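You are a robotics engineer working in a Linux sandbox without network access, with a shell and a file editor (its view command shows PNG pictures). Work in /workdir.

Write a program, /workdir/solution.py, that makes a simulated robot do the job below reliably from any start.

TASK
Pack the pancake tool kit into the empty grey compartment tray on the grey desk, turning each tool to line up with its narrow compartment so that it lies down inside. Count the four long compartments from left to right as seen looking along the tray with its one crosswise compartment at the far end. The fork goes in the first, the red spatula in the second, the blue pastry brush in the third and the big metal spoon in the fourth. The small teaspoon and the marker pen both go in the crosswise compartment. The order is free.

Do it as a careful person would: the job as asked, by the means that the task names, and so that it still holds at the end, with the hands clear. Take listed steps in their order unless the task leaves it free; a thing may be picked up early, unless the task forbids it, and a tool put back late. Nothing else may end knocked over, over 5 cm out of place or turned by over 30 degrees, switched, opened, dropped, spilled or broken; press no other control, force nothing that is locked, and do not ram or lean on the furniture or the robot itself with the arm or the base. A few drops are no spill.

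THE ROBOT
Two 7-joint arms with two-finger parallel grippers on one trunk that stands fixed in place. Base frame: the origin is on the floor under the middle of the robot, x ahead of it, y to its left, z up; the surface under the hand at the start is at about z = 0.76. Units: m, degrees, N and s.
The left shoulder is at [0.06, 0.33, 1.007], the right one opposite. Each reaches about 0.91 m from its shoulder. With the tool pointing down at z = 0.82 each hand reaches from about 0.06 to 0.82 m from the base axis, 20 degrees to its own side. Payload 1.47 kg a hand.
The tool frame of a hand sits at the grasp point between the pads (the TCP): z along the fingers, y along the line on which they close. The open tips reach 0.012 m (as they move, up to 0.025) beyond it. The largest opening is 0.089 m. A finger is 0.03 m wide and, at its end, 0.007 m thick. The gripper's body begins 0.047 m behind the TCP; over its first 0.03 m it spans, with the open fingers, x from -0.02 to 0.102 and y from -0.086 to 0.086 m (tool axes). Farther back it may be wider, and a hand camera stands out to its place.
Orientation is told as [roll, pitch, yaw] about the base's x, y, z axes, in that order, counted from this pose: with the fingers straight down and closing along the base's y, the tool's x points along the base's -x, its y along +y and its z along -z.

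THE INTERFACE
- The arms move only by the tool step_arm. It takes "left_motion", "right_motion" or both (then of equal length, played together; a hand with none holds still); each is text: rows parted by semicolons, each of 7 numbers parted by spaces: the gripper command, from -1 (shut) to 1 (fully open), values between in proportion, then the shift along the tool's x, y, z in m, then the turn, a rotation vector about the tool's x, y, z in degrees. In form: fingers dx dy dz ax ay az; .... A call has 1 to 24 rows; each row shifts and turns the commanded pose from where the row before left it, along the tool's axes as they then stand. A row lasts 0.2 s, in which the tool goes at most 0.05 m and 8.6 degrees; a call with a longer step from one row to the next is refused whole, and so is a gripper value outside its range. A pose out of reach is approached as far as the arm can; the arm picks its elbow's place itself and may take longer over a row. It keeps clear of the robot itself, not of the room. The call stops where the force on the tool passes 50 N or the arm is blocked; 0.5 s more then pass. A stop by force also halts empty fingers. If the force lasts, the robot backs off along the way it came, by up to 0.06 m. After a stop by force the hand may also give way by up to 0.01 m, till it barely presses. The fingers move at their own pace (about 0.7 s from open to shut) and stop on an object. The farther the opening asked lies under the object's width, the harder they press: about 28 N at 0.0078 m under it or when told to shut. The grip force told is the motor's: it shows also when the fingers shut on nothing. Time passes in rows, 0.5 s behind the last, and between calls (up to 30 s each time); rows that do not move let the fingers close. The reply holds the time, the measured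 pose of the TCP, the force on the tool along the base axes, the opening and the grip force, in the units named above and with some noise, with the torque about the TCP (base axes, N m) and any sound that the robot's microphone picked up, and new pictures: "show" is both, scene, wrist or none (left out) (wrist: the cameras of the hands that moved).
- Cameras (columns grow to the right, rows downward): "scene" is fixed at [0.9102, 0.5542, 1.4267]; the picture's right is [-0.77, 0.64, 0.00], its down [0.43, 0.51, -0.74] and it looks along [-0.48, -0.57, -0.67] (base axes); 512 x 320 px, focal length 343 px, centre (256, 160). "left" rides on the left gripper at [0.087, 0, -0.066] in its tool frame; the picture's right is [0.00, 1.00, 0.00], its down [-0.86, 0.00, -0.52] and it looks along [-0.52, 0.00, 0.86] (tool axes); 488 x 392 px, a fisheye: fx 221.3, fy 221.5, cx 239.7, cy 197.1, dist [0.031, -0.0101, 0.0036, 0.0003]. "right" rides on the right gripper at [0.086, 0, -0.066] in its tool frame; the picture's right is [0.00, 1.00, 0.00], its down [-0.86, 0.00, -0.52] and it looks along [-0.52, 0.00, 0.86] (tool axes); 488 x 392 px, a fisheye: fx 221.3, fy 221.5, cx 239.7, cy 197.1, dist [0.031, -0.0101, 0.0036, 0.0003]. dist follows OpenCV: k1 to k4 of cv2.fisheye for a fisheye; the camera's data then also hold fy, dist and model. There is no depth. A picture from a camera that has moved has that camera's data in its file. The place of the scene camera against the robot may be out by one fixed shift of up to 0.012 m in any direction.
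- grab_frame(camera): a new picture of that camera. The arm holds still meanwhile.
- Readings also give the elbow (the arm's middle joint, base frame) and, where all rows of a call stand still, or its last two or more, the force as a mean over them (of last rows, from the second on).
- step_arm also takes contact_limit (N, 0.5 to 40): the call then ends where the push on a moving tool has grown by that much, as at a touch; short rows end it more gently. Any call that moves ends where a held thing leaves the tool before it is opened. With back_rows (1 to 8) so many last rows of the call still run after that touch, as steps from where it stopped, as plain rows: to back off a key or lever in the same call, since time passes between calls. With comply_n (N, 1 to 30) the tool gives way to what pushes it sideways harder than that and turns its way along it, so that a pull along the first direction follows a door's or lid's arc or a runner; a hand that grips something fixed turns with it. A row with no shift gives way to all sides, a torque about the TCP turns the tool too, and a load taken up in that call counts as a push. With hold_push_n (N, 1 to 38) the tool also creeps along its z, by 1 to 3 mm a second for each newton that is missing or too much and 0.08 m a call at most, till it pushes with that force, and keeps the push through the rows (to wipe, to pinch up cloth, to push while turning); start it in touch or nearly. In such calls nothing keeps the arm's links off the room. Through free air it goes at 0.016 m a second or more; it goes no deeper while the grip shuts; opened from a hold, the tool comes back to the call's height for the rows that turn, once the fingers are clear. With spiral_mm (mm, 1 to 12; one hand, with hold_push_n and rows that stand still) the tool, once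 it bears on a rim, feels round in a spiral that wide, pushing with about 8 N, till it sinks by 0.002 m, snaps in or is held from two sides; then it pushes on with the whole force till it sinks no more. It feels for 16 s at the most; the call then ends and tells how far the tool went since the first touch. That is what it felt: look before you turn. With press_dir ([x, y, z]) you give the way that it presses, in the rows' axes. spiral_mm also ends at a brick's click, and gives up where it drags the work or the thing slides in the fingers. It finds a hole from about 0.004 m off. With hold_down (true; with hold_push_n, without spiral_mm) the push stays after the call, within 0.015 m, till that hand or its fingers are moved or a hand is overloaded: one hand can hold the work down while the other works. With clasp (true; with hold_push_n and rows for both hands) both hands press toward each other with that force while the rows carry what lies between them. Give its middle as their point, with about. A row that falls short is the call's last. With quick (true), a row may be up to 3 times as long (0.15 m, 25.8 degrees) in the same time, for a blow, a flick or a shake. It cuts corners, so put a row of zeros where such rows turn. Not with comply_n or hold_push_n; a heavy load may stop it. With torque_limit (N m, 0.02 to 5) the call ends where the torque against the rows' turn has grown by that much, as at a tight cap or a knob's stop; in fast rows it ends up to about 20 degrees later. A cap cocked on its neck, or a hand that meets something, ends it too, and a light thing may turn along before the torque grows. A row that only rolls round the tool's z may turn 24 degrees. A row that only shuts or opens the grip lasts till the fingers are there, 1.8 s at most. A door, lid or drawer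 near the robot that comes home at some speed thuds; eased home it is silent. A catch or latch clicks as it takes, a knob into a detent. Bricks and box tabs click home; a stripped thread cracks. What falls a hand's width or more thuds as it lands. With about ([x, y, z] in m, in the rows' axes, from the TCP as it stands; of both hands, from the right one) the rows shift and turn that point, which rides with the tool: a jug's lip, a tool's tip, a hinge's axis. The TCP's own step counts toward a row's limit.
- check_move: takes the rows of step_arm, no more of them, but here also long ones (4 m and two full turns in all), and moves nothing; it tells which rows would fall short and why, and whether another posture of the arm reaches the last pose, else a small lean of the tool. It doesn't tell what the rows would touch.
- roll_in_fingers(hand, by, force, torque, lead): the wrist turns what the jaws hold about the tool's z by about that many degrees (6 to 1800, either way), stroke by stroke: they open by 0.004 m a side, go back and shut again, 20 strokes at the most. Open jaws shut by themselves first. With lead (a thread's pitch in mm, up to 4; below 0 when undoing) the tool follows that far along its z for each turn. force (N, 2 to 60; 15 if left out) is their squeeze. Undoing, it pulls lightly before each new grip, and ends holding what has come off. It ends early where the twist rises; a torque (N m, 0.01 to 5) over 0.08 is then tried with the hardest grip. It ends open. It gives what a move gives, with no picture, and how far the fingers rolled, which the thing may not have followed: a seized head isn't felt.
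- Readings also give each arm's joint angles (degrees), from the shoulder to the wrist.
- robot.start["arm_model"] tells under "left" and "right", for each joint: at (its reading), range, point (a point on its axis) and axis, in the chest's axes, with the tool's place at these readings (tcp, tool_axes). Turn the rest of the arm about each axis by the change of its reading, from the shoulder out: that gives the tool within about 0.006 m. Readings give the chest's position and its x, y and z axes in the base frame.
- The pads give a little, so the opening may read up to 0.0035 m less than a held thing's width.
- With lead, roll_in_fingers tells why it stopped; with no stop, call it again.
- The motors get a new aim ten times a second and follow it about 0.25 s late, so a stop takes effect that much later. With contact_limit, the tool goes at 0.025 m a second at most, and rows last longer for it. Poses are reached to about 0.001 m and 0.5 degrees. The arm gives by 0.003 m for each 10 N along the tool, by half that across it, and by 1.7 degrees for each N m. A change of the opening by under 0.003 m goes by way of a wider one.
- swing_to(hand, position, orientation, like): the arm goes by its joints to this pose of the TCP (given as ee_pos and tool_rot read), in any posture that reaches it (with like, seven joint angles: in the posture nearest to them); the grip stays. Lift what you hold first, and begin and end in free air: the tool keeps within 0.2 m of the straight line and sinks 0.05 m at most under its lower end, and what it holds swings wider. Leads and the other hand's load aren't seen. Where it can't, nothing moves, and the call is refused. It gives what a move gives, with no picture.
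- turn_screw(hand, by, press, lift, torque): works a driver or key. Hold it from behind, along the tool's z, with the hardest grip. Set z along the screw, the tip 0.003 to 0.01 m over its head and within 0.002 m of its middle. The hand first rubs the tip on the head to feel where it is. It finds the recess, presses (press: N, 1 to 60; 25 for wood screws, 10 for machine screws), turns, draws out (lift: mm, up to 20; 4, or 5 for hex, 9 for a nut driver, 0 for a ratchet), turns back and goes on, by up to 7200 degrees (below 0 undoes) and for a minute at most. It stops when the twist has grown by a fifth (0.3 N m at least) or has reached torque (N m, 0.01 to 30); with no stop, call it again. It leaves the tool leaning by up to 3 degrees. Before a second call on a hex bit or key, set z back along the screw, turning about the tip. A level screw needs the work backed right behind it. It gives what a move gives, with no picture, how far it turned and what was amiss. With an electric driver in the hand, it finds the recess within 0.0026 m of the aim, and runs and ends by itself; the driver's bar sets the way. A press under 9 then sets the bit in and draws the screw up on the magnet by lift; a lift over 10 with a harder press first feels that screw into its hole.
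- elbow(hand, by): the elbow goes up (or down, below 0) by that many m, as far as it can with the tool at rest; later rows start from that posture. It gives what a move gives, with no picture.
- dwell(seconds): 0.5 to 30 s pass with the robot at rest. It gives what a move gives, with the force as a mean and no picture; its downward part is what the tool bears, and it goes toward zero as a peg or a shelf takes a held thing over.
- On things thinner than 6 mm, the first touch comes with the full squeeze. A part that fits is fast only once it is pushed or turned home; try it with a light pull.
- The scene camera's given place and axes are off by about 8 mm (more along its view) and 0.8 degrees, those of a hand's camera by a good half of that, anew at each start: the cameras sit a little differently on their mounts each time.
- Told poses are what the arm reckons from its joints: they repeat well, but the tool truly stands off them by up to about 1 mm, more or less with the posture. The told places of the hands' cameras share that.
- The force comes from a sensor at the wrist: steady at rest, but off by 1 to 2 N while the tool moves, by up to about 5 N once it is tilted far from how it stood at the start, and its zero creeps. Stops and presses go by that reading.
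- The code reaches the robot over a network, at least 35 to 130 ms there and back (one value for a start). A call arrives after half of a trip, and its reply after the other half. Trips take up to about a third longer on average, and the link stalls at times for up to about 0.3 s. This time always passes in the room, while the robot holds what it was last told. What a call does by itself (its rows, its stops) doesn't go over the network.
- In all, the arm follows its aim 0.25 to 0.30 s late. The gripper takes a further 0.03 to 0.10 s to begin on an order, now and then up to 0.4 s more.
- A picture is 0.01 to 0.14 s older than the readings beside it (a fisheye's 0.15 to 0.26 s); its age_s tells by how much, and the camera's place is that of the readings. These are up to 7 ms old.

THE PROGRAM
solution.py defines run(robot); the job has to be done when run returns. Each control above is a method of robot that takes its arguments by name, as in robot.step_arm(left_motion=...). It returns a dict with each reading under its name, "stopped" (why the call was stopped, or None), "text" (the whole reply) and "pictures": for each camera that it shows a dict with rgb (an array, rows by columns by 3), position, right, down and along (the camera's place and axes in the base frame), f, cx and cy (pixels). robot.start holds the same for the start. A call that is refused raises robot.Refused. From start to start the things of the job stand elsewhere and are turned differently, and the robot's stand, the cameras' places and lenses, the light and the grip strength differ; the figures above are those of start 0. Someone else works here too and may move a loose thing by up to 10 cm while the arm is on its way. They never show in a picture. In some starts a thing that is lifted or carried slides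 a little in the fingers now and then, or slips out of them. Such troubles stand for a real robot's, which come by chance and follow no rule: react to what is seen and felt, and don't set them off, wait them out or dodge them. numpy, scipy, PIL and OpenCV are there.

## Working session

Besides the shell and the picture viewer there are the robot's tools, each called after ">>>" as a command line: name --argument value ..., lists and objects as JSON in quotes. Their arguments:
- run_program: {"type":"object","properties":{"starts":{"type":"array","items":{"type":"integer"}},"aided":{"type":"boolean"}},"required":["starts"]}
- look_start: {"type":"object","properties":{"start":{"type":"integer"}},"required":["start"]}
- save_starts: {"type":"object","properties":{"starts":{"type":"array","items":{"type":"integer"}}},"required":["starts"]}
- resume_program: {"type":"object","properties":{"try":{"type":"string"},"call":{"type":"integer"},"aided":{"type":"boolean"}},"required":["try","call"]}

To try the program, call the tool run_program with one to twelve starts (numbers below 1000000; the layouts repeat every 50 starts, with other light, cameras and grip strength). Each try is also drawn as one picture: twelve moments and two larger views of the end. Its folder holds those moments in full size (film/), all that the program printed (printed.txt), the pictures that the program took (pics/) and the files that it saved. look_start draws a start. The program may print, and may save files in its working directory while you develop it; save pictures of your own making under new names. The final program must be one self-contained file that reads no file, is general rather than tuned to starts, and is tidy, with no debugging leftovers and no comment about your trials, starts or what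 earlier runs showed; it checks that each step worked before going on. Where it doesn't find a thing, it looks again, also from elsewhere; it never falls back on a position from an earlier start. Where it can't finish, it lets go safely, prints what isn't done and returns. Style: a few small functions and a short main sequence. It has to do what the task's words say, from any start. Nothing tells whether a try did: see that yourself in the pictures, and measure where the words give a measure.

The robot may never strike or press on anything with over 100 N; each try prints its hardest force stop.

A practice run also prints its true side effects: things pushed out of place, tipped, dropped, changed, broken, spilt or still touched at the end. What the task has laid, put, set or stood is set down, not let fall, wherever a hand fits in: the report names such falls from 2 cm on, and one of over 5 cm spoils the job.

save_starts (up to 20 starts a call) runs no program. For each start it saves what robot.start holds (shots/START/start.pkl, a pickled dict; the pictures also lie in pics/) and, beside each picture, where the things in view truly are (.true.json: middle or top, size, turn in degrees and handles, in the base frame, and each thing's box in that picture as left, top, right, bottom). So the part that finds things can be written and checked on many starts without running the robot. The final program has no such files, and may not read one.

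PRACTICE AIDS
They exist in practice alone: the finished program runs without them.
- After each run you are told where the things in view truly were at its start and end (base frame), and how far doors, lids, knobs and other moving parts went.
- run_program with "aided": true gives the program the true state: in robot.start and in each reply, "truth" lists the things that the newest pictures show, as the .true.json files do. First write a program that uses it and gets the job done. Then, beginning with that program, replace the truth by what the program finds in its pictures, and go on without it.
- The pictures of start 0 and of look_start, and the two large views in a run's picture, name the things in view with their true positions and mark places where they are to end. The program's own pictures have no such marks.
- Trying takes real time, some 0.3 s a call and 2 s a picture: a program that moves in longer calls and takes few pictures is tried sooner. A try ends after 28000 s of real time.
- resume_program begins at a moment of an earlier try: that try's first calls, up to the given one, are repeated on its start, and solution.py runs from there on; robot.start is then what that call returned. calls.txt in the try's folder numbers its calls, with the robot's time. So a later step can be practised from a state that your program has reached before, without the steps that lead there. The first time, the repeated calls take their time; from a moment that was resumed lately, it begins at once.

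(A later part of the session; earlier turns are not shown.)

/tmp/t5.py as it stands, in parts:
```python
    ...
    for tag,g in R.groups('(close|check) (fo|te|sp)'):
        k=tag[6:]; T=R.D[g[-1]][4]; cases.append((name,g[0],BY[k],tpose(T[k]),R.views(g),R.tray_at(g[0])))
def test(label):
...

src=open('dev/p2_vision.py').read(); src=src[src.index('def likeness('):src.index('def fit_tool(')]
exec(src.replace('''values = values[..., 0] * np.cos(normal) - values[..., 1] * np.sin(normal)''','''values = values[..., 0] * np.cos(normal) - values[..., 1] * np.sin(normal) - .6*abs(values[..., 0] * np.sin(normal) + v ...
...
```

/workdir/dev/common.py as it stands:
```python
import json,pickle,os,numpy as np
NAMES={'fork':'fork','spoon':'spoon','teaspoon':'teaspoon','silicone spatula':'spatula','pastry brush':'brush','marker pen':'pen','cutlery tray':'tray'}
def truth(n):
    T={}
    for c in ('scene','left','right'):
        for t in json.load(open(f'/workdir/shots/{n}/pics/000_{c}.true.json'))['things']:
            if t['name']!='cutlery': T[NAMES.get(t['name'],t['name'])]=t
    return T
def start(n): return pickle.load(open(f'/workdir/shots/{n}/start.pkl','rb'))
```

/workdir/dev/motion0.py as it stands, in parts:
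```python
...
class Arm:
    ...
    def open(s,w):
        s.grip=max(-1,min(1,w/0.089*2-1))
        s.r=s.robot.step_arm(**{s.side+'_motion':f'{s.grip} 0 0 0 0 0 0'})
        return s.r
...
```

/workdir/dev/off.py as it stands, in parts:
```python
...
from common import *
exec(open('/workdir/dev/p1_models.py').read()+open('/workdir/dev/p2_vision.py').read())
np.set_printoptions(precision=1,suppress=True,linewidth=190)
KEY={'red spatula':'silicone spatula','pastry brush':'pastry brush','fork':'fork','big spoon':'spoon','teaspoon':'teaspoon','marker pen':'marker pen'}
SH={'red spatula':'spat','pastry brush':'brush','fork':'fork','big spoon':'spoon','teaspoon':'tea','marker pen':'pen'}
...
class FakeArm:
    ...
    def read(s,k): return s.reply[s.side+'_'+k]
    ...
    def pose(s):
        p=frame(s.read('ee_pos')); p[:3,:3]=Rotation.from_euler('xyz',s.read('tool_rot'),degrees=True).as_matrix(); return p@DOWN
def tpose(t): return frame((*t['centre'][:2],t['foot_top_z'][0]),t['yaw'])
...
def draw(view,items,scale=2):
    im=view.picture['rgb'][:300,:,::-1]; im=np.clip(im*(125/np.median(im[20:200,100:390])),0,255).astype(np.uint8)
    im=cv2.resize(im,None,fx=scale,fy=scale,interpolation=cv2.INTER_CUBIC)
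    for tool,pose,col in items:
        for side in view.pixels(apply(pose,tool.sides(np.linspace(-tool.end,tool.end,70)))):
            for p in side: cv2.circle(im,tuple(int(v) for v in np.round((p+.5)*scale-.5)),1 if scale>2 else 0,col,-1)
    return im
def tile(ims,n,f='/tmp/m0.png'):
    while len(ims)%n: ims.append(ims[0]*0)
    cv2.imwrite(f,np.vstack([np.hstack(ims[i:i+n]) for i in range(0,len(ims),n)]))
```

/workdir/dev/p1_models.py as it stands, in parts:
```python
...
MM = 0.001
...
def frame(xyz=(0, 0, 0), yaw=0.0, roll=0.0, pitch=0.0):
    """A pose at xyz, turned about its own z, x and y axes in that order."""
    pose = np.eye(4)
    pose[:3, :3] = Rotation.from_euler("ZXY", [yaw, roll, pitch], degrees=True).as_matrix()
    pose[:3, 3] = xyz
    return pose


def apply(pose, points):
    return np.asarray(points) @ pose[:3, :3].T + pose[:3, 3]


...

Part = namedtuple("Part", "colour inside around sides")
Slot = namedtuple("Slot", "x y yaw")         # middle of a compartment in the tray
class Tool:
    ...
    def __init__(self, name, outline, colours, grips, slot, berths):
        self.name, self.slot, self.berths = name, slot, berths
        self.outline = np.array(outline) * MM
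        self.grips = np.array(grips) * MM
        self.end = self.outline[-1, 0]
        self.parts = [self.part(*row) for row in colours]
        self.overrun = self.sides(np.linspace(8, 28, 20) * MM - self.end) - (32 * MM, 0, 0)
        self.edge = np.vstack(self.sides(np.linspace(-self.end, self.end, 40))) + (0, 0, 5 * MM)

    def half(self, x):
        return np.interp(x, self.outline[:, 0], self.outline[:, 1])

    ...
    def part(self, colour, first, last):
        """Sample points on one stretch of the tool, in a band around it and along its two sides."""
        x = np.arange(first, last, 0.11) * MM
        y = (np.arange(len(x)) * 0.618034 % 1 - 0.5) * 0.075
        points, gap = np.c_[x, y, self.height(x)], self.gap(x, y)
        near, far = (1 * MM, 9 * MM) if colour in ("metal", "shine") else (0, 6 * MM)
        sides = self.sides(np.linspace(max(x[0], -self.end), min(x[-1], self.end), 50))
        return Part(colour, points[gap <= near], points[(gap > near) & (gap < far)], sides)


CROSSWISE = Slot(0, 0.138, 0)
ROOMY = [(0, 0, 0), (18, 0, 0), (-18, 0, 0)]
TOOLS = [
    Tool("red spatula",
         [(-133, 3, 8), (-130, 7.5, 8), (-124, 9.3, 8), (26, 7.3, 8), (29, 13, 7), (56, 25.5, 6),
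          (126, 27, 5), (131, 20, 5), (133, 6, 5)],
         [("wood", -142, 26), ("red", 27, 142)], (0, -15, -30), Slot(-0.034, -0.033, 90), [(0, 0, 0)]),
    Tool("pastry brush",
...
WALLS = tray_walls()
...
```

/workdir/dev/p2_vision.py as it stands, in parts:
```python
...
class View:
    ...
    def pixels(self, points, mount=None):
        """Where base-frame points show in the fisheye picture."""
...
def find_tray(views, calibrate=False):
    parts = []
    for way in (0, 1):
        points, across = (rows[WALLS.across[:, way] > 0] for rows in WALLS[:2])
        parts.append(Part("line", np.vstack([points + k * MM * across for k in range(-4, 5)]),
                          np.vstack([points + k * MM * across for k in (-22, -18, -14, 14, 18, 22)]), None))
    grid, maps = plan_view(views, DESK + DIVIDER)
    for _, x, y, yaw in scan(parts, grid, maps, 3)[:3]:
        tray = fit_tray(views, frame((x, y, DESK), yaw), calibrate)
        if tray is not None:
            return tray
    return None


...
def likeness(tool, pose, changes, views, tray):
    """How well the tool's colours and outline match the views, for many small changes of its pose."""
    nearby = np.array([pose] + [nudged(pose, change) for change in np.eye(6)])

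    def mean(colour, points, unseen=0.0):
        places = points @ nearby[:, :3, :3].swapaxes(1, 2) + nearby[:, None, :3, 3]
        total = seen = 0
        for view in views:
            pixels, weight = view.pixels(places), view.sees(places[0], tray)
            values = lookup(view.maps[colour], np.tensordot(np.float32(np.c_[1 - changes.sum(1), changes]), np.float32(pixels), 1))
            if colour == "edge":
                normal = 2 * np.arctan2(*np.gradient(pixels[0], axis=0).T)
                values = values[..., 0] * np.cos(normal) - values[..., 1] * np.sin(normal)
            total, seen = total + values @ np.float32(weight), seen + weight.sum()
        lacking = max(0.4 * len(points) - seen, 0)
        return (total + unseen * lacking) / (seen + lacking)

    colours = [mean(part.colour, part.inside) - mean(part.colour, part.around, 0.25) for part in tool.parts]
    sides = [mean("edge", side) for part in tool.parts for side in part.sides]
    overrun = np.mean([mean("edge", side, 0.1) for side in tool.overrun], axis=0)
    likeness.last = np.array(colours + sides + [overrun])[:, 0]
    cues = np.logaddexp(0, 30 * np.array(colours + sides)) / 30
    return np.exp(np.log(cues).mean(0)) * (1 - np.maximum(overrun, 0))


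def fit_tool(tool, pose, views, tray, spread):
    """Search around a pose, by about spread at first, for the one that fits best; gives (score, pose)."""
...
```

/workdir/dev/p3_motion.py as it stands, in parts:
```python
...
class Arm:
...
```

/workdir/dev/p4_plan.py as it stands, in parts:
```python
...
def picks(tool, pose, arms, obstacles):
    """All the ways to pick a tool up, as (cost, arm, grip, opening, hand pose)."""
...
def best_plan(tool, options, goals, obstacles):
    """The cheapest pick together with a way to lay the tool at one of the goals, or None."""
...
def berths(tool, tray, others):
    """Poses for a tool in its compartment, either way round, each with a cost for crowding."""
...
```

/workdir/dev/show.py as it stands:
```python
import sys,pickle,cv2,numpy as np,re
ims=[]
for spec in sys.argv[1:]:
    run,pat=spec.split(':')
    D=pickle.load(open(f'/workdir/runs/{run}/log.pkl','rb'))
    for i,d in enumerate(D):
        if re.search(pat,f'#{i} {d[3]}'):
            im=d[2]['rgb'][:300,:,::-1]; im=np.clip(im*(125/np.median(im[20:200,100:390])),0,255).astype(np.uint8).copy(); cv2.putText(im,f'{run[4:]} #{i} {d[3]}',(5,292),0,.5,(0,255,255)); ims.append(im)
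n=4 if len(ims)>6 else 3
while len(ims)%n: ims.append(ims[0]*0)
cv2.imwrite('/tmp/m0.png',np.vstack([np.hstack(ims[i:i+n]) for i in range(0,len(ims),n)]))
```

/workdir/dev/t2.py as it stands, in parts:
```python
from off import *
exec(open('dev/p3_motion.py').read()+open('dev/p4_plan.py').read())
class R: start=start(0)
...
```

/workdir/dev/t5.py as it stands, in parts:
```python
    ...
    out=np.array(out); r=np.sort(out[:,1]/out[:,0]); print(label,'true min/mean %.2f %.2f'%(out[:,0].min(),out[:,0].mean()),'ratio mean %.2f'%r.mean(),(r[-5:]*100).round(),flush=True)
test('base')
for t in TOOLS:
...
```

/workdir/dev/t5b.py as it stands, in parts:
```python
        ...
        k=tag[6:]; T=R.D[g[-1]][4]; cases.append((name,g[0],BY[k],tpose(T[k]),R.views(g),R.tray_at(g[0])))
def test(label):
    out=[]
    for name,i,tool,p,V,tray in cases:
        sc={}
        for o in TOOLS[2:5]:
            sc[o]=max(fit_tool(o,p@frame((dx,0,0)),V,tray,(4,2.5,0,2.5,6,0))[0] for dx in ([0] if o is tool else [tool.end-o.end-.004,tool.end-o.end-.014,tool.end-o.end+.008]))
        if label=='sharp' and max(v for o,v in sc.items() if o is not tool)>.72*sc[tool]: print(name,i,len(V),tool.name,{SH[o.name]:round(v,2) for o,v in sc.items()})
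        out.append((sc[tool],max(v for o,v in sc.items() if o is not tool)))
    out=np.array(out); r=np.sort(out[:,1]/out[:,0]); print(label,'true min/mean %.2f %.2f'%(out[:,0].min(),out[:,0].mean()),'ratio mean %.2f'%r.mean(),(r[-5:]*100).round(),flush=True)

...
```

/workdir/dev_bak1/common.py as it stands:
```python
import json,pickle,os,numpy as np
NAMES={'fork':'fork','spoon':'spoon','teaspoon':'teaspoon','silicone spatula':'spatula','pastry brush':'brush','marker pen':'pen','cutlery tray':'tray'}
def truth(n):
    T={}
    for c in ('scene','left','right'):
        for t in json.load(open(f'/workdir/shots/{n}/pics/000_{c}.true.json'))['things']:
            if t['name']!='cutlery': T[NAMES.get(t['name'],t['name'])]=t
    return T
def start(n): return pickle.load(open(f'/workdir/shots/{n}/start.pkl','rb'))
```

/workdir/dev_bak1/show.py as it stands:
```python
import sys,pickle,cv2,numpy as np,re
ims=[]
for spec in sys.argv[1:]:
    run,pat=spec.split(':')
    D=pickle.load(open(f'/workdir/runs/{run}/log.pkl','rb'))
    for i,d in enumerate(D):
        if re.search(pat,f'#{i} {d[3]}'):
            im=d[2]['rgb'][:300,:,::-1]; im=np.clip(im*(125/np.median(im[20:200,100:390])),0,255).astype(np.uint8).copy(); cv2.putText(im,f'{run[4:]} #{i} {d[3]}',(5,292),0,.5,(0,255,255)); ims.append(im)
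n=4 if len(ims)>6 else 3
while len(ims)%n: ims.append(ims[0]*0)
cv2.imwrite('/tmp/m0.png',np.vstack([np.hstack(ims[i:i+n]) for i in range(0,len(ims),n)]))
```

```bash
cd /workdir; grep -n -A12 '^fork' runs/006_start25/printed.txt | cut -c1-220; python dev/show.py '006_start25:#(32|33|34|35|56) ' '006_start0:#42 '
```

```text
27:fork right cost 3.0 pick [  0.   0. 157.] place [  0.   0. -90.] open 0.0233 x [-0.01   0.     0.006]
28-   MOVED 138.8 pre fork fork [0.355, -0.304, 0.771] -23.0 -> [0.393, -0.35, 0.771] -24.0 0 [0.76, 0.782]
29-  down False [ 0.3  0.3 -0.1] [ 126.    26.5 -110.9  162.8   45.3   36.2   -3.1]
30-  grip t=140.0 in hand [62.8 27.  14.9] tilt 0 z [0.76, 0.782] size [0.195, 0.025, 0.022] w 0.0 22.5 F [ 0.  -0.2  0.1] [0.03 0.01 0.01]
31-  hover t=146.5 in hand [-257.2  -34.5   82.8] tilt 0 z [0.76, 0.782] size [0.195, 0.025, 0.022] w 0.0 22.6 F [-0.3  0.2  0.1] [-0.02 -0.03  0.  ]
32-  tray None (array([82.,  0.]), array([82.,  0.]))
33-   TEXT 148.9 ['right hand out of reach, approached as far as the arm can: row 6 (row 6: joint 1 at its end (1 is at the shoulder); short by 0.026 m and 0.0 degrees)']
34-   TEXT 149.9 ['right hand out of reach, approached as far as the arm can: row 2 (row 2: joint 1 at its end (1 is at the shoulder); short by 0.007 m and 0.0 degrees)']
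35-  down False [-62.7  -7.7 -57.1] [175.3 -74.2 -92.   90.6 -74.5  87.8  -4.7]
36-  low t=149.9 in hand [-461.3  -63.5   75. ] tilt 0 z [0.76, 0.782] size [0.195, 0.025, 0.022] w 0.0 23.1 F [-0.1  0.  -0.1] [0.01 0.   0.01]
37-  END [-267.   35.    7.] -24.0 0 [0.76, 0.782] 154.8 160
38-teaspoon left cost 9.4 pick [ 0.  0. 67.] place [  0.   0. 175.] open 0.0229 x [0.    0.    0.006]
39-   TEXT 166.8 ['left hand out of reach, approached as far as the arm can: row 3 (row 3: joint 1 at its end (1 is at the shoulder); short by 0.023 m and 0.0 degrees)']
```

View /tmp/m0.png

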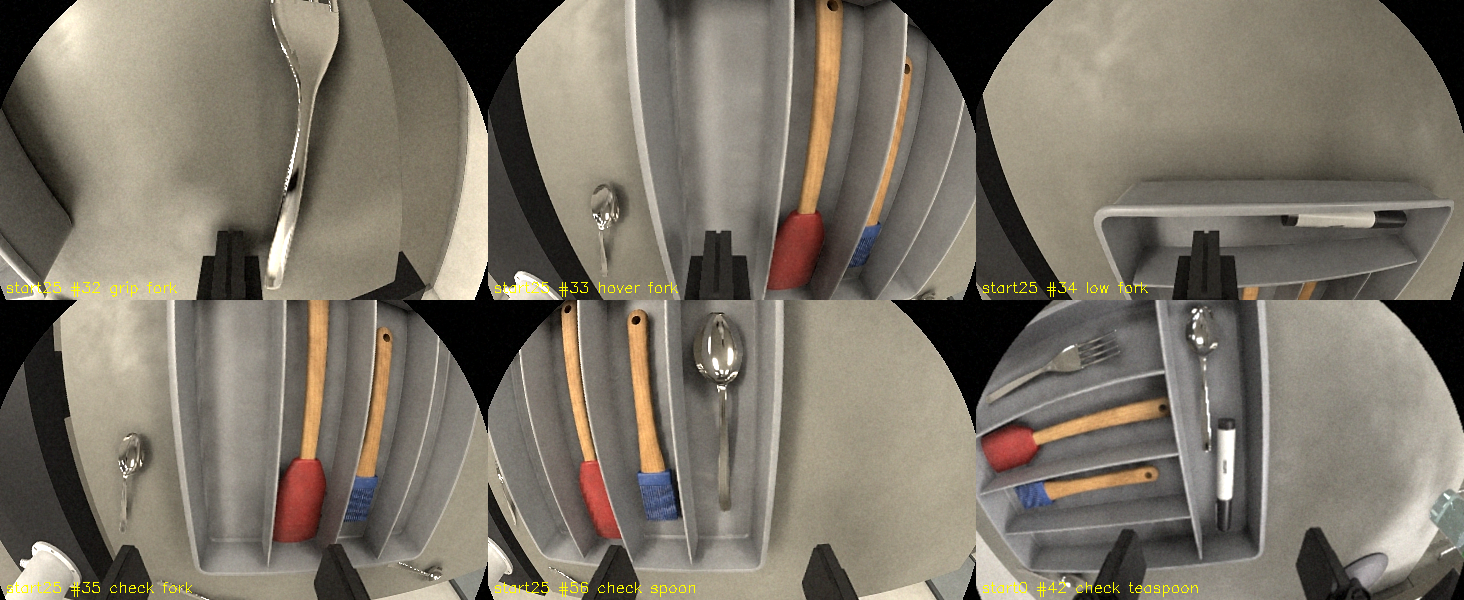

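```bash
cd /workdir; python - <<'E'
s=open('dev/p1_models.py').read()
s=s.replace('"colour inside around sides"','"colour inside around sides blanks"')
s=s.replace('''        self.overrun = self.sides(np.linspace(8, 28, 20) * MM - self.end) - (32 * MM, 0, 0)
''','')
a=s.index('        sides = self.sides(np.linspace(max'); b=s.index('CROSSWISE = ')
s=s[:a]+'''        x = x[abs(x) < self.end]
        length = np.cumsum(np.hypot(np.gradient(x), 3 * np.gradient(self.half(x))))
        sides = self.sides(np.interp(np.linspace(0, length[-1], 50), length, x))
        if first < 0:
            blanks = self.sides(np.linspace(8, 28, 20) * MM - self.end) - (32 * MM, 0, 0)
        else:
            blanks = sides + np.array([[(0, -5.5 * MM, 0)], [(0, 5.5 * MM, 0)]])
        return Part(colour, points[gap <= near], points[(gap > near) & (gap < far)], sides, blanks)


'''+s[b:]
open('dev/p1_models.py','w').write(s)
s=open('dev/p2_vision.py').read()
s=s.replace('''14, 18, 22)]), None))''','''14, 18, 22)]), None, None))''')
a=s.index('    sides = [mean("edge"'); b=s.index('def fit_tool(')
s=s[:a]+'''    sides = [mean("edge", side) - KB * np.maximum(mean("edge", blank), 0)
             for part in tool.parts for side, blank in zip(part.sides, part.blanks)]
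    likeness.last = np.array(colours + sides)[:, 0]
    cues = np.logaddexp(0, 30 * np.array(colours + sides)) / 30
    return np.exp(np.average(np.log(cues), 0, WC))


KB, KS, WC = 0.8, 0.3, (1, 2, 1, 1, 1, 1)


'''+s[b:]
s=s.replace('''                normal = 2 * np.arctan2(*np.gradient(pixels[0], axis=0).T)
                values = values[..., 0] * np.cos(normal) - values[..., 1] * np.sin(normal)
''','''                values = values.view(np.complex64)[..., 0] * np.exp(2j * np.arctan2(*np.gradient(pixels[0], axis=0).T))
                values = values.real - KS * abs(values.imag)
''')
open('dev/p2_vision.py','w').write(s)
s=open('dev/t5.py').read()
s=s[:s.index("test('base')")].replace("k=tag[6:]; T","if (name,g[0])==('006_start25',35): continue\n        k=tag[6:]; T")+'''for a in sys.argv[1:]:
    off.KB,off.KS,off.WC=eval(a); test(a)
'''
open('dev/t5.py','w').write(s)
E
export OMP_NUM_THREADS=1; python dev/t5.py '0,0,(1,1,1,1,1,1)' '.8,0,(1,1,1,1,1,1)' '.8,.3,(1,2,1,1,1,1)' '.8,.6,(1,2,1,1,1,1)' & python dev/t5.py '.5,.3,(1,2,1,1,1,1)' '.8,.3,(1,3,1,1,2,2)' '.5,.3,(1,3,1,1,2,2)' '0,.3,(1,3,1,1,2,2)'; wait
```

```text
.5,.3,(1,2,1,1,1,1) true min/mean 0.21 0.32 ratio mean 0.74 [ 85.  87.  87.  98. 106.]
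0,0,(1,1,1,1,1,1) true min/mean 0.27 0.37 ratio mean 0.76 [ 87.  87.  91.  93. 104.]
.8,.3,(1,3,1,1,2,2) true min/mean 0.21 0.31 ratio mean 0.72 [85. 90. 92. 93. 94.]
.8,0,(1,1,1,1,1,1) true min/mean 0.23 0.33 ratio mean 0.76 [ 87.  88.  91.  96. 110.]
.5,.3,(1,3,1,1,2,2) true min/mean 0.21 0.32 ratio mean 0.71 [84. 86. 88. 89. 99.]
.8,.3,(1,2,1,1,1,1) true min/mean 0.22 0.31 ratio mean 0.75 [ 88.  88.  90.  91. 103.]
0,.3,(1,3,1,1,2,2) true min/mean 0.27 0.35 ratio mean 0.69 [83. 86. 87. 89. 89.]
.8,.6,(1,2,1,1,1,1) true min/mean 0.17 0.28 ratio mean 0.72 [88. 90. 91. 97. 99.]
```

```bash
cd /workdir; python - <<'E'
s=open('dev/t5.py').read()
s=s[:s.index('def test')]+'''
off.KB,off.KS,off.WC=0,.3,(1,3,1,1,2,2)
np.set_printoptions(precision=2); ims=[]
for name,i,tool,p,V,tray in cases:
    sc={o:max((fit_tool(o,p@frame((dx,0,0)),V,tray,(4,2.5,0,2.5,6,0)) for dx in ([0] if o is tool else [tool.end-o.end-.004,tool.end-o.end-.014,tool.end-o.end+.008])),key=lambda g:g[0]) for o in TOOLS[2:5]}
    w=max((g for o,g in sc.items() if o is not tool),key=lambda g:g[0]); t=sc[tool]
    if w[0]>.72*t[0]:
        print(name,i,tool.name,round(t[0],2),t[3],w[2].name,round(w[0],2),w[3],'roll',round(w[1][2,1],2))
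        v=V[0]; c=tuple(map(float,v.pixels(apply(p,(tool.end-.045,0,0)))*4))
        a=cv2.getRectSubPix(draw(v,[(tool,t[1],(0,255,0)),(w[2],w[1],(255,0,255))],4),(240,480),c)
        z=v.maps['edge'].view(np.complex64)[...,0]; hsv=np.dstack([(np.degrees(np.angle(z))%360)/2,np.full(z.shape,255),np.clip(abs(z)*230,0,255)]).astype(np.uint8)
        b=cv2.getRectSubPix(cv2.resize(cv2.cvtColor(hsv,cv2.COLOR_HSV2BGR),None,fx=4,fy=4),(240,480),c)
        d=cv2.getRectSubPix(cv2.resize(np.dstack([v.maps['shine']*255]*3).astype(np.uint8),None,fx=4,fy=4),(240,480),c)
        ims.append(np.vstack([a,b,d]))
tile(ims,len(ims))
'''
open('dev/t5b.py','w').write(s)
E
OMP_NUM_THREADS=1 python dev/t5b.py
```

```text
006_start0 35 fork 0.29 [0.1  0.28 0.32 0.27 0.38 0.38] teaspoon 0.23 [0.2  0.23 0.2  0.21 0.22 0.31] roll -0.4
006_start0 42 teaspoon 0.27 [0.32 0.43 0.22 0.41 0.17 0.17] big spoon 0.23 [0.26 0.4  0.16 0.41 0.13 0.14] roll -0.39
006_start0 49 big spoon 0.31 [0.2  0.31 0.44 0.31 0.41 0.23] fork 0.24 [0.17 0.21 0.46 0.28 0.21 0.26] roll -0.13
006_start3 29 fork 0.31 [0.13 0.42 0.4  0.27 0.28 0.32] teaspoon 0.23 [0.17 0.33 0.3  0.31 0.19 0.15] roll 0.2
006_start3 35 fork 0.35 [0.22 0.38 0.2  0.5  0.44 0.36] big spoon 0.32 [0.28 0.38 0.49 0.21 0.33 0.24] roll 0.7
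006_start3 36 teaspoon 0.33 [0.25 0.5  0.27 0.34 0.33 0.23] big spoon 0.27 [0.2  0.5  0.22 0.31 0.2  0.17] roll -0.46
006_start3 47 teaspoon 0.43 [0.47 0.42 0.4  0.45 0.38 0.5 ] big spoon 0.34 [0.2  0.49 0.51 0.26 0.22 0.36] roll -0.54
006_start7 47 teaspoon 0.29 [0.25 0.4  0.19 0.23 0.31 0.27] big spoon 0.24 [0.12 0.39 0.3  0.26 0.16 0.22] roll -0.32
006_start7 54 big spoon 0.3 [0.09 0.42 0.28 0.52 0.32 0.22] teaspoon 0.26 [0.15 0.48 0.29 0.17 0.21 0.21] roll -0.1
006_start25 45 big spoon 0.32 [0.5  0.45 0.23 0.41 0.18 0.28] fork 0.24 [0.49 0.36 0.28 0.37 0.09 0.2 ] roll -0.1
006_start25 50 big spoon 0.31 [0.29 0.37 0.28 0.3  0.27 0.32] fork 0.23 [0.33 0.36 0.24 0.29 0.1  0.17] roll -0.11
006_start25 56 big spoon 0.27 [0.2  0.28 0.17 0.24 0.31 0.35] fork 0.23 [0.12 0.33 0.4  0.25 0.13 0.24] roll -0.08
```

View /tmp/m0.png

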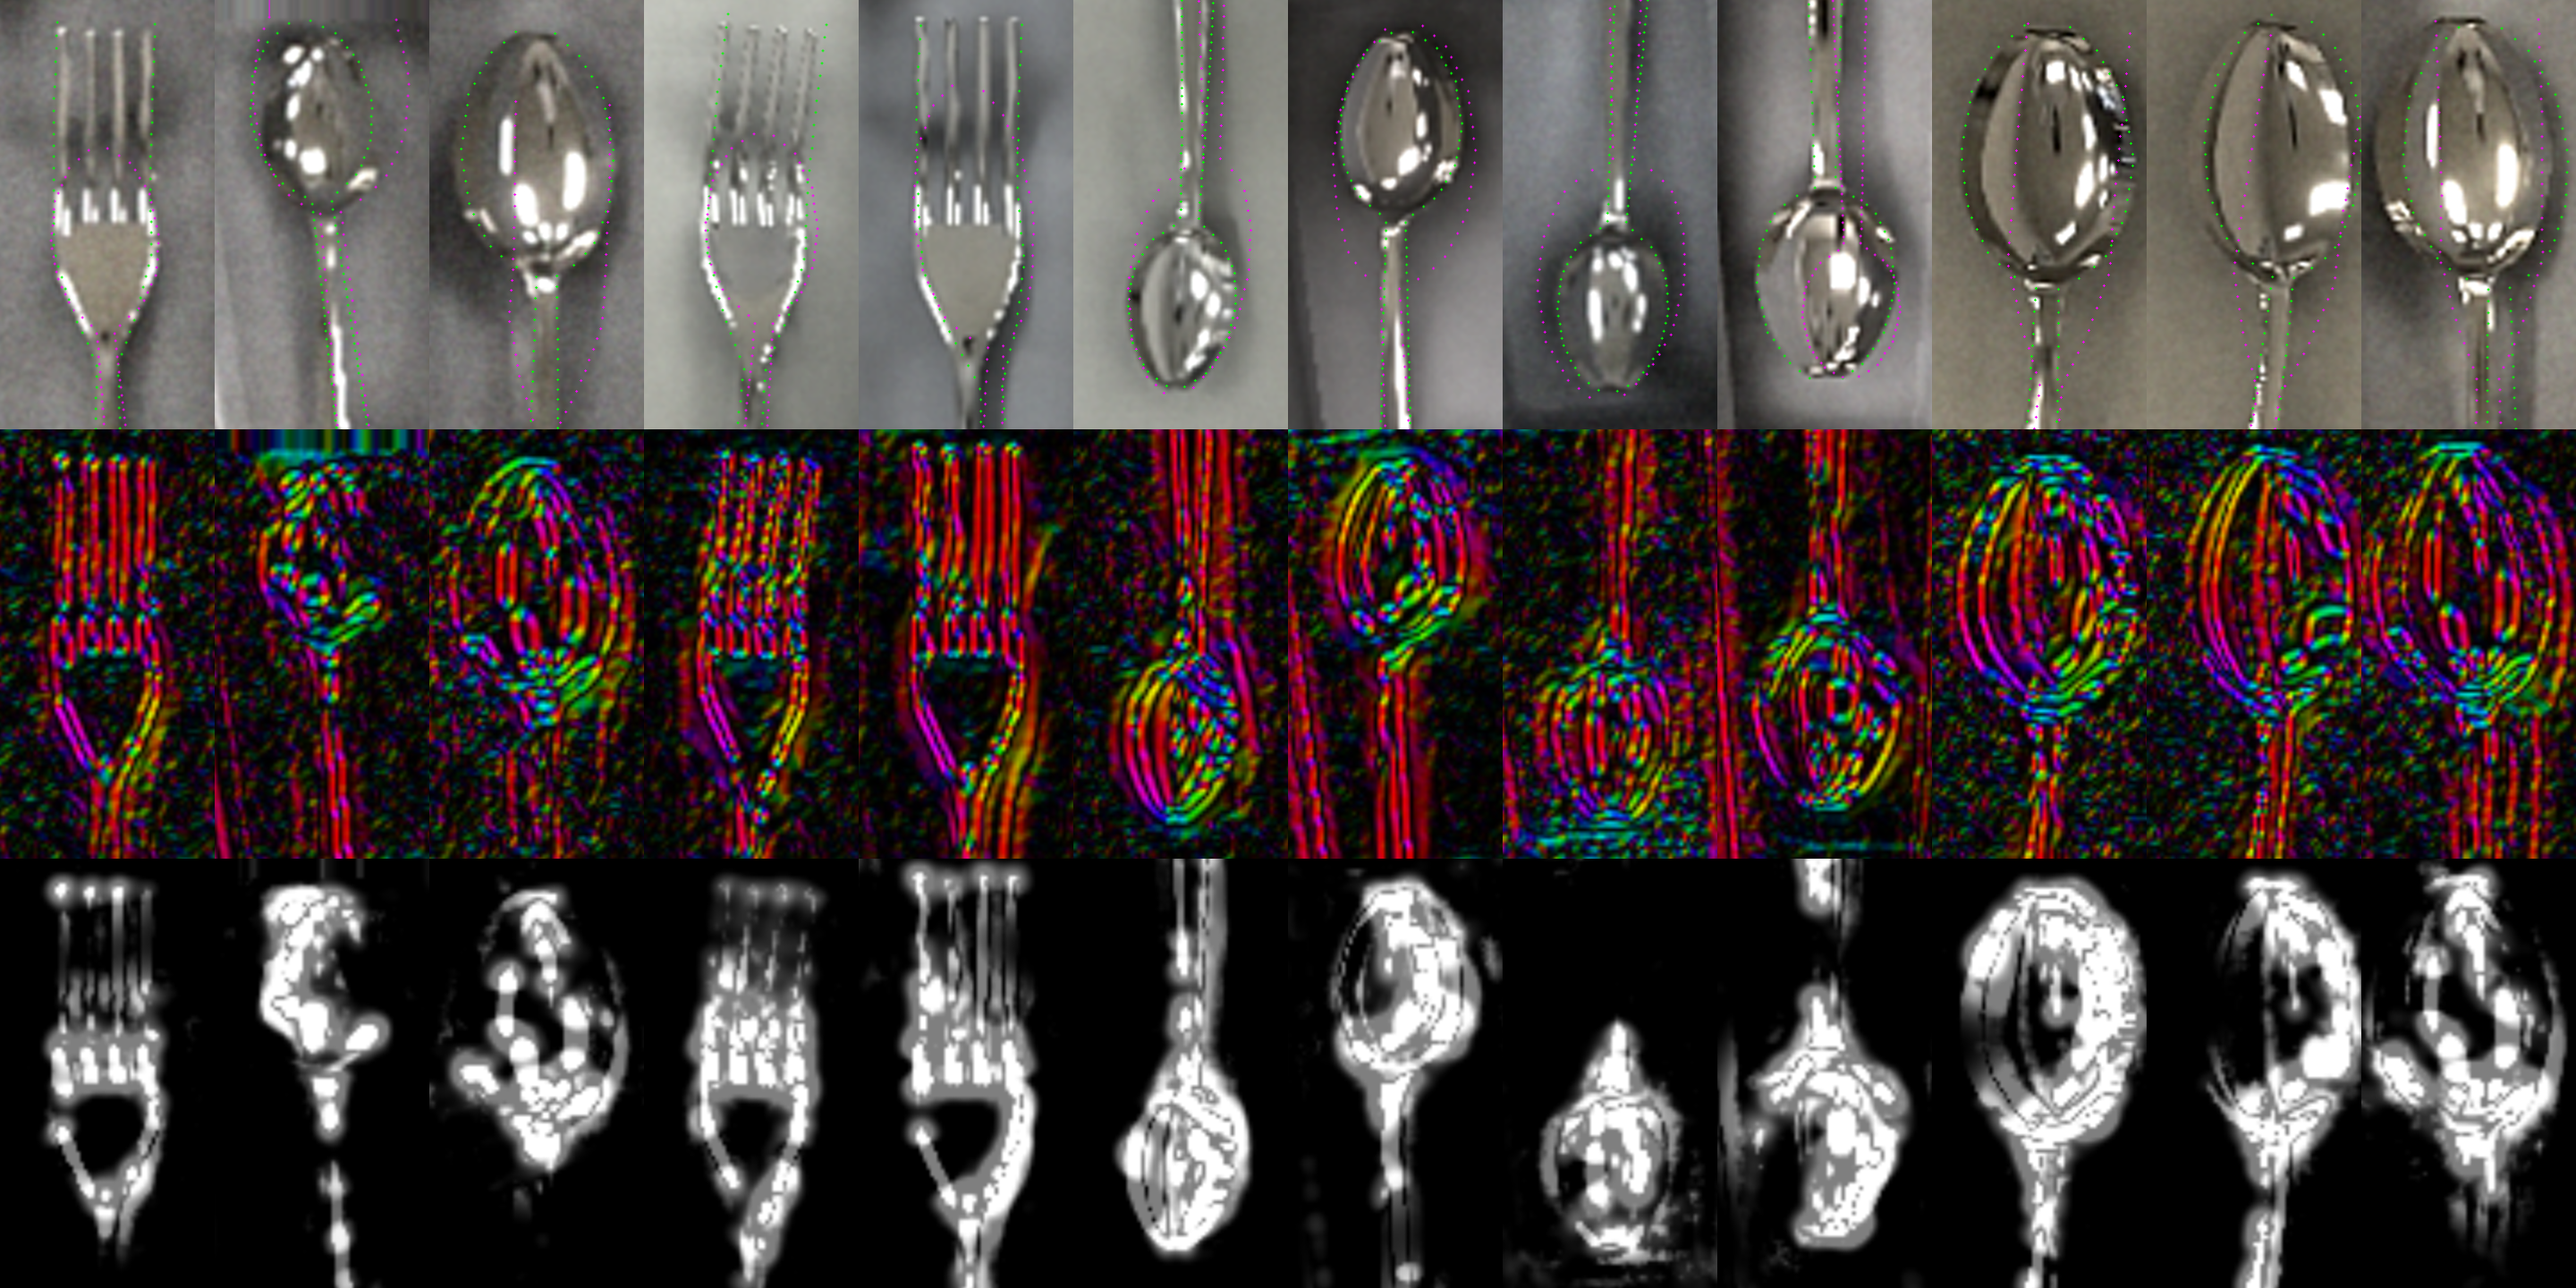

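```bash
cd /workdir; python - <<'E'
s=open('dev/p2_vision.py').read()
a=s.index('    sides = [mean("edge"'); b=s.index('def fit_tool(')
s=s[:a]+'''    raw = np.array([[[mean("edge", seg) for seg in np.array_split(side, NS)] for side in part.sides] for part in tool.parts])
    over = np.maximum(np.mean([mean("edge", blank) for blank in tool.parts[0].blanks], axis=0), 0)
    sides = [*raw[0].mean(1), *raw[1].mean(1), *raw[0].mean(0), *raw[1].mean(0)]
    sides[4] = sides[4] - KB * over
    likeness.last = np.array(colours + sides)[:, 0]
    cues = np.logaddexp(0, 30 * np.array(colours + sides)) / 30
    return np.exp(np.average(np.log(cues), 0, np.repeat(WC, (1, 1, 2, 2, NS, NS))))


KB, KS, WC, NS = 0.8, 0.3, (1, 2, 1, 1, 1, 1), 3


'''+s[b:]
open('dev/p2_vision.py','w').write(s)
s=open('dev/t5.py').read()
s=s.replace('off.KB,off.KS,off.WC=eval(a)','off.KB,off.KS,off.WC,off.NS,RL=eval(a)').replace('(4,2.5,0,2.5,6,0)','(4,2.5,0,2.5,RL,0)')
open('dev/t5.py','w').write(s)
E
export OMP_NUM_THREADS=1; python dev/t5.py '0,.3,(1,3,1,2,0,0),2,0' '0,.3,(1,3,1,0,0,2),2,0' '0,.3,(1,3,1,0,0,2),3,0' '0,.3,(1,3,1,0,0,1.5),4,0' '0,0,(1,3,1,0,0,2),3,0' & python dev/t5.py '.7,.3,(1,3,0,0,1,2),3,0' '.7,.3,(1,2,0,0,1,1),4,0' '.7,0,(1,2,0,0,1,1),4,0' '.7,.6,(1,2,0,0,1,1),4,0' '.7,.3,(1,2,.5,.5,1,2),3,0'; wait
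```

```text
0,.3,(1,3,1,2,0,0),2,0 true min/mean 0.25 0.34 ratio mean 0.66 [77. 78. 82. 89. 89.]
.7,.3,(1,3,0,0,1,2),3,0 true min/mean 0.21 0.32 ratio mean 0.58 [74. 77. 81. 83. 91.]
0,.3,(1,3,1,0,0,2),2,0 true min/mean 0.25 0.34 ratio mean 0.66 [79. 80. 83. 92. 96.]
.7,.3,(1,2,0,0,1,1),4,0 true min/mean 0.21 0.31 ratio mean 0.60 [73. 76. 82. 88. 92.]
0,.3,(1,3,1,0,0,2),3,0 true min/mean 0.24 0.33 ratio mean 0.59 [74. 77. 79. 86. 87.]
.7,0,(1,2,0,0,1,1),4,0 true min/mean 0.28 0.36 ratio mean 0.65 [77. 83. 86. 95. 96.]
.7,.6,(1,2,0,0,1,1),4,0 true min/mean 0.16 0.26 ratio mean 0.55 [65. 77. 78. 81. 85.]
0,.3,(1,3,1,0,0,1.5),4,0 true min/mean 0.23 0.32 ratio mean 0.58 [70. 75. 76. 85. 92.]
.7,.3,(1,2,.5,.5,1,2),3,0 true min/mean 0.19 0.31 ratio mean 0.58 [75. 77. 80. 82. 86.]
0,0,(1,3,1,0,0,2),3,0 true min/mean 0.28 0.38 ratio mean 0.65 [78. 80. 81. 89. 91.]
```

```bash
cd /workdir; cat dev/reach.py; python - <<'E'
import pickle,numpy as np
np.set_printoptions(precision=3,suppress=True,linewidth=170)
s=pickle.load(open('shots/0/start.pkl','rb'))
for k in ('left','right'):
    m=s['arm_model'][k]
    for j in range(7): print(k,j+1,m['at'][j],m['range'][j],np.array(m['point'][j]),np.array(m['axis'][j]))
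D=pickle.load(open('runs/006_start25/log.pkl','rb'))
for i,d in enumerate(D):
    if d[3].startswith(('survey','close','hover')) and i<48: print(i,d[0][0],d[3][:9],np.array(d[1][d[0]+'_ee_pos']).round(2),np.array(d[1][d[0]+'_joint angles']).round().astype(int),np.array(d[1][d[0]+'_elbow']).round(2))
E
```

```text
import sys; sys.path.insert(0,'dev')
from common import *
from motion0 import orient
m=start(0)['arm_model']['left'];P=np.array(m['point'])
ax=np.array(m['axis'])
def dl(p,i): d=p-P[i]; return np.linalg.norm(d-ax[i]*(d@ax[i]))
print(dl(P[0],3),dl(P[4],3),dl(P[4],6),(P[4]-m['tcp'])@ax[6])
def stretch(p,z,s):
    d=p-.2468*z-[.06,.33*s,1.007];h=d@z
    return np.hypot(h,np.linalg.norm(d-h*z)-.076)
for n in range(50):
    T=truth(n);o=''
    for k,us in (('spoon',np.arange(-.06,.011,.01)),('pen',np.arange(-.04,.041,.01))):
        t=T[k];a=np.radians(t['yaw']);best=None
        for roll in range(-50,51,5):
          for pitch in range(-35,36,5):
            R=orient(t['yaw'],pitch,roll)
            for u in us:
              for s in (1,-1):
                p=np.array(t['centre'])+u*np.array([np.cos(a),np.sin(a),0])-.02*R[:,2]
                if stretch(p,R[:,2],s)<.64:
                    c=(max(abs(roll),10),abs(pitch)+2*abs(roll)+abs(u)*200,roll,pitch,round(u,2),s)
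                    if best is None or c<best: best=c
        if best is None or best[1]>12: o+=f" {k} {t['centre'][:2]} {t['yaw']} d={min(np.hypot(t['centre'][0]-.06,t['centre'][1]-s*.33) for s in (1,-1)):.3f} -> {best and tuple(map(float,best[2:]))}"
    if o: print(n,o)
left 1 76.84 [-175.0, 175.0] [0.06 0.33 0.  ] [ 0.  0. -1.]
left 2 -18.66 [-116.0, 118.0] [0.06 0.33 0.  ] [0.974 0.228 0.   ]
left 3 -53.85 [-175.0, 175.0] [0.039 0.421 0.278] [ 0.073 -0.312 -0.947]
left 4 119.3 [-3.0, 181.0] [0.087 0.402 0.287] [ 0.4    0.879 -0.258]
left 5 -15.63 [-175.0, 175.0] [0.401 0.25  0.256] [-0.832  0.467  0.299]
left 6 72.57 [-95.0, 178.0] [0.401 0.25  0.256] [ 0.489  0.872 -0.001]
left 7 -150.75 [-175.0, 175.0] [0.468 0.213 0.159] [0.    0.001 1.   ]
right 1 -69.96 [-175.0, 175.0] [ 0.06 -0.33  0.  ] [0. 0. 1.]
right 2 22.73 [-116.0, 118.0] [ 0.06 -0.33  0.  ] [0.94  0.343 0.   ]
right 3 93.97 [-175.0, 175.0] [ 0.099 -0.436  0.27 ] [ 0.132 -0.363  0.922]
right 4 112.44 [-3.0, 181.0] [ 0.147 -0.415  0.272] [-0.38   0.841  0.386]
right 5 -24.07 [-175.0, 175.0] [ 0.456 -0.255  0.226] [ 0.795  0.51  -0.327]
right 6 70.84 [-95.0, 178.0] [ 0.456 -0.255  0.226] [-0.54   0.842  0.   ]
right 7 -147.33 [-175.0, 175.0] [ 0.52  -0.214  0.129] [ 0.001  0.001 -1.   ]
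0 r survey [ 0.37 -0.23  1.03] [  65  -39  -34  133  -21   81 -100] [ 0.02 -0.48  1.26]
1 r survey [ 0.62 -0.09  0.99] [ 54  35 -46  74  25  81 -80] [ 0.21 -0.19  1.23]
2 r survey [ 0.72 -0.17  1.02] [ 38  49 -54  51  39  86  -1] [ 0.28 -0.21  1.18]
3 r survey [ 0.5  -0.18  1.03] [ 101   39 -105  107   38   86   79] [ 0.08 -0.15  1.24]
4 l survey [0.37 0.23 1.03] [  37  -32  -14  134   -8   77 -114] [-0.02  0.41  1.28]
5 l survey [0.62 0.09 0.99] [ 35  29 -16  75   8  78 -71] [0.22 0.24 1.24]
6 l survey [0.72 0.17 1.02] [ 28  42 -28  53  19  81   6] [0.27 0.24 1.19]
7 l survey [0.5  0.18 1.03] [ 63  -4 -42 109  -3  74 111] [0.1  0.33 1.3 ]
8 l close sil [0.46 0.27 0.9 ] [ 68 -14 -58 136 -14  52  30] [0.09 0.39 1.3 ]
9 l close sil [0.47 0.2  0.9 ] [ 73  -3 -55 130  -4  52  31] [0.1  0.33 1.3 ]
12 l hover sil [ 0.5  -0.08  0.86] [ 66  35 -28  92  19  58 -58] [0.17 0.15 1.22]
15 l close pas [0.31 0.26 0.9 ] [ 51 -48 -34 161 -28  64 -49] [-0.04  0.49  1.24]
16 l close pas [0.24 0.26 0.9 ] [ 48 -67 -25 170 -24  76 -44] [-0.09  0.53  1.17]
19 l hover pas [ 0.56 -0.07  0.86] [ 58  44 -29  77  22  65 -63] [0.21 0.14 1.18]
22 l close mar [0.55 0.19 0.9 ] [ 70  21 -59 113  21  58   0] [0.15 0.23 1.27]
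23 l close mar [0.55 0.13 0.9 ] [ 71  24 -55 108  23  60   7] [0.15 0.2  1.26]
26 l hover mar [0.58 0.09 0.86] [ 64  36 -48  99  30  59   1] [0.18 0.17 1.22]
29 r close for [ 0.33 -0.26  0.9 ] [ 141   53 -130  156   40   70    3] [-0.08 -0.17  1.21]
30 r close for [ 0.31 -0.32  0.9 ] [ 139   56 -140  162   35   71   -6] [-0.09 -0.16  1.2 ]
33 r hover for [ 0.43 -0.09  0.85] [ 141  -10 -107  133  -14   44  -47] [ 0.14 -0.33  1.29]
36 l close tea [ 0.36 -0.1   0.9 ] [ 175  -33 -110  108  -35   64  -34] [0.24 0.3  1.24]
37 l close tea [ 0.3  -0.07  0.9 ] [162 -26 -96 122 -30  59 -32] [0.2  0.32 1.27]
39 l close tea [ 0.37 -0.1   0.9 ] [170 -60 -90 105 -60  83 -20] [0.32 0.32 1.15]
40 l close tea [ 0.3  -0.07  0.9 ] [163 -59 -83 118 -59  81 -13] [0.31 0.35 1.16]
42 l close tea [ 0.37 -0.1   0.9 ] [170 -58 -91 105 -59  82 -21] [0.31 0.32 1.16]
43 l close tea [ 0.3  -0.07  0.9 ] [163 -56 -84 118 -58  80 -13] [0.31 0.35 1.17]
45 r close spo [ 0.73 -0.27  0.9 ] [ 155  -70 -100   54  -68   94   46] [ 0.33 -0.4   1.1 ]
46 r close spo [ 0.71 -0.33  0.9 ] [142 -68 -98  66 -67  92  45] [ 0.31 -0.46  1.11]
```

```bash
cd /workdir; cat dev/t2.py; cat > dev/t6.py <<'E'
from off import *
exec(open('dev/p3_motion.py').read()+open('dev/p4_plan.py').read())
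K2={'red spatula':'spatula','pastry brush':'brush','fork':'fork','big spoon':'spoon','teaspoon':'teaspoon','marker pen':'pen'}
class R: start=start(0)
arms=[Arm(R,'left'),Arm(R,'right')]
ims=[]
for n,ti in ((5,5),(20,5),(31,5),(35,5),(38,5),(9,3),(20,3),(46,3)):
    T=truth(n); tool=TOOLS[ti]; pose=tpose(T[K2[tool.name]]); tray=tpose(T['tray'])
    walls=apply(tray,np.vstack([WALLS.points+s*WALLS.across*WALLS.half[:,None] for s in (-1,1)]))
    o=''
    for name,f in (('perp',lambda d:frame((0,d*MM,0))),('along',lambda d:frame((d*MM,0,0))),('turn',lambda d:frame(yaw=d/2))):
        for d in sorted(range(-120,121,10),key=abs):
            p=best_plan(tool,picks(tool,pose@f(d),arms,walls),list(berths(tool,tray,np.zeros((1,3)))),walls)
            if p: o+=f' {name} {d} ({p.cost:.0f} {p.arm.side})'; break
    print(n,tool.name,pose[:2,3]*1000,T[K2[tool.name]]['yaw'],o)
    im=np.full((480,480,3),255,np.uint8); px=lambda P:np.int32(np.c_[240-P[:,1]*400,460-P[:,0]*400])
    for q in px(walls): cv2.circle(im,tuple(map(int,q)),0,(90,90,90))
    for t in TOOLS:
        for q in px(apply(tpose(T[K2[t.name]]),t.edge)): cv2.circle(im,tuple(map(int,q)),0,(0,0,255) if t is tool else (255,0,0))
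    for k,t in T.items():
        if k not in K2.values() and k!='tray' and 'size' in t: cv2.polylines(im,[px(apply(frame(t['centre'],t.get('yaw',0)),np.array([(-1,-1,0),(-1,1,0),(1,1,0),(1,-1,0)])*np.array(t['size'])/2))],True,(0,150,0))
    for a in arms: cv2.circle(im,tuple(map(int,px(a.shoulder[None])[0])),int(.716*400),(200,200,200))
    cv2.putText(im,str(n),(5,20),0,.6,0); ims.append(im)
tile(ims,4)
E
OMP_NUM_THREADS=1 python dev/t6.py
```

```text
from off import *
exec(open('dev/p3_motion.py').read()+open('dev/p4_plan.py').read())
class R: start=start(0)
arms=[Arm(R,'left'),Arm(R,'right')]
t0=time.time()
for n in range(50):
    T=truth(n);tray=tpose(T['tray']);o=''
    walls=apply(tray,np.vstack([WALLS.points+s*WALLS.across*WALLS.half[:,None] for s in (-1,1)]))
    for tool in TOOLS:
        pose=tpose(T[KEY[tool.name]]);others=np.vstack([apply(tpose(T[KEY[o.name]]),o.edge) for o in TOOLS if o is not tool])
        p=best_plan(tool,picks(tool,pose,arms,np.vstack([walls,others])),list(berths(tool,tray,others)),walls)
        if p is None: o+=f' {KEY[tool.name]} NONE |'
        elif p.cost>30: o+=f' {KEY[tool.name]} {p.cost:.0f} {p.arm.side} {lean_and_yaw(p.pick).round()} {lean_and_yaw(p.place).round()}|'
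    if o: print(n,o)
print((time.time()-t0)/300)
5 marker pen [800. 102.] -111.0  perp -20 (29 left) turn -30 (54 left)
20 marker pen [826. 218.] -104.0  perp -10 (32 left) turn -20 (42 left)
31 marker pen [807. 106.] -114.0  perp -20 (28 left) along 60 (38 right) turn -40 (37 left)
35 marker pen [852. 149.] 79.0  perp 50 (33 left) turn 90 (38 left)
38 marker pen [781.  61.] -105.0  perp -10 (45 left) turn 10 (44 left)
9 big spoon [ 894. -319.] -108.0  perp -30 (51 right) turn -30 (61 right)
20 big spoon [837. -96.] -68.0  perp -30 (36 right) along -50 (56 left) turn 40 (49 right)
46 big spoon [ 863. -227.] 77.0  perp 10 (44 right) along -10 (50 right) turn -10 (47 right)
```

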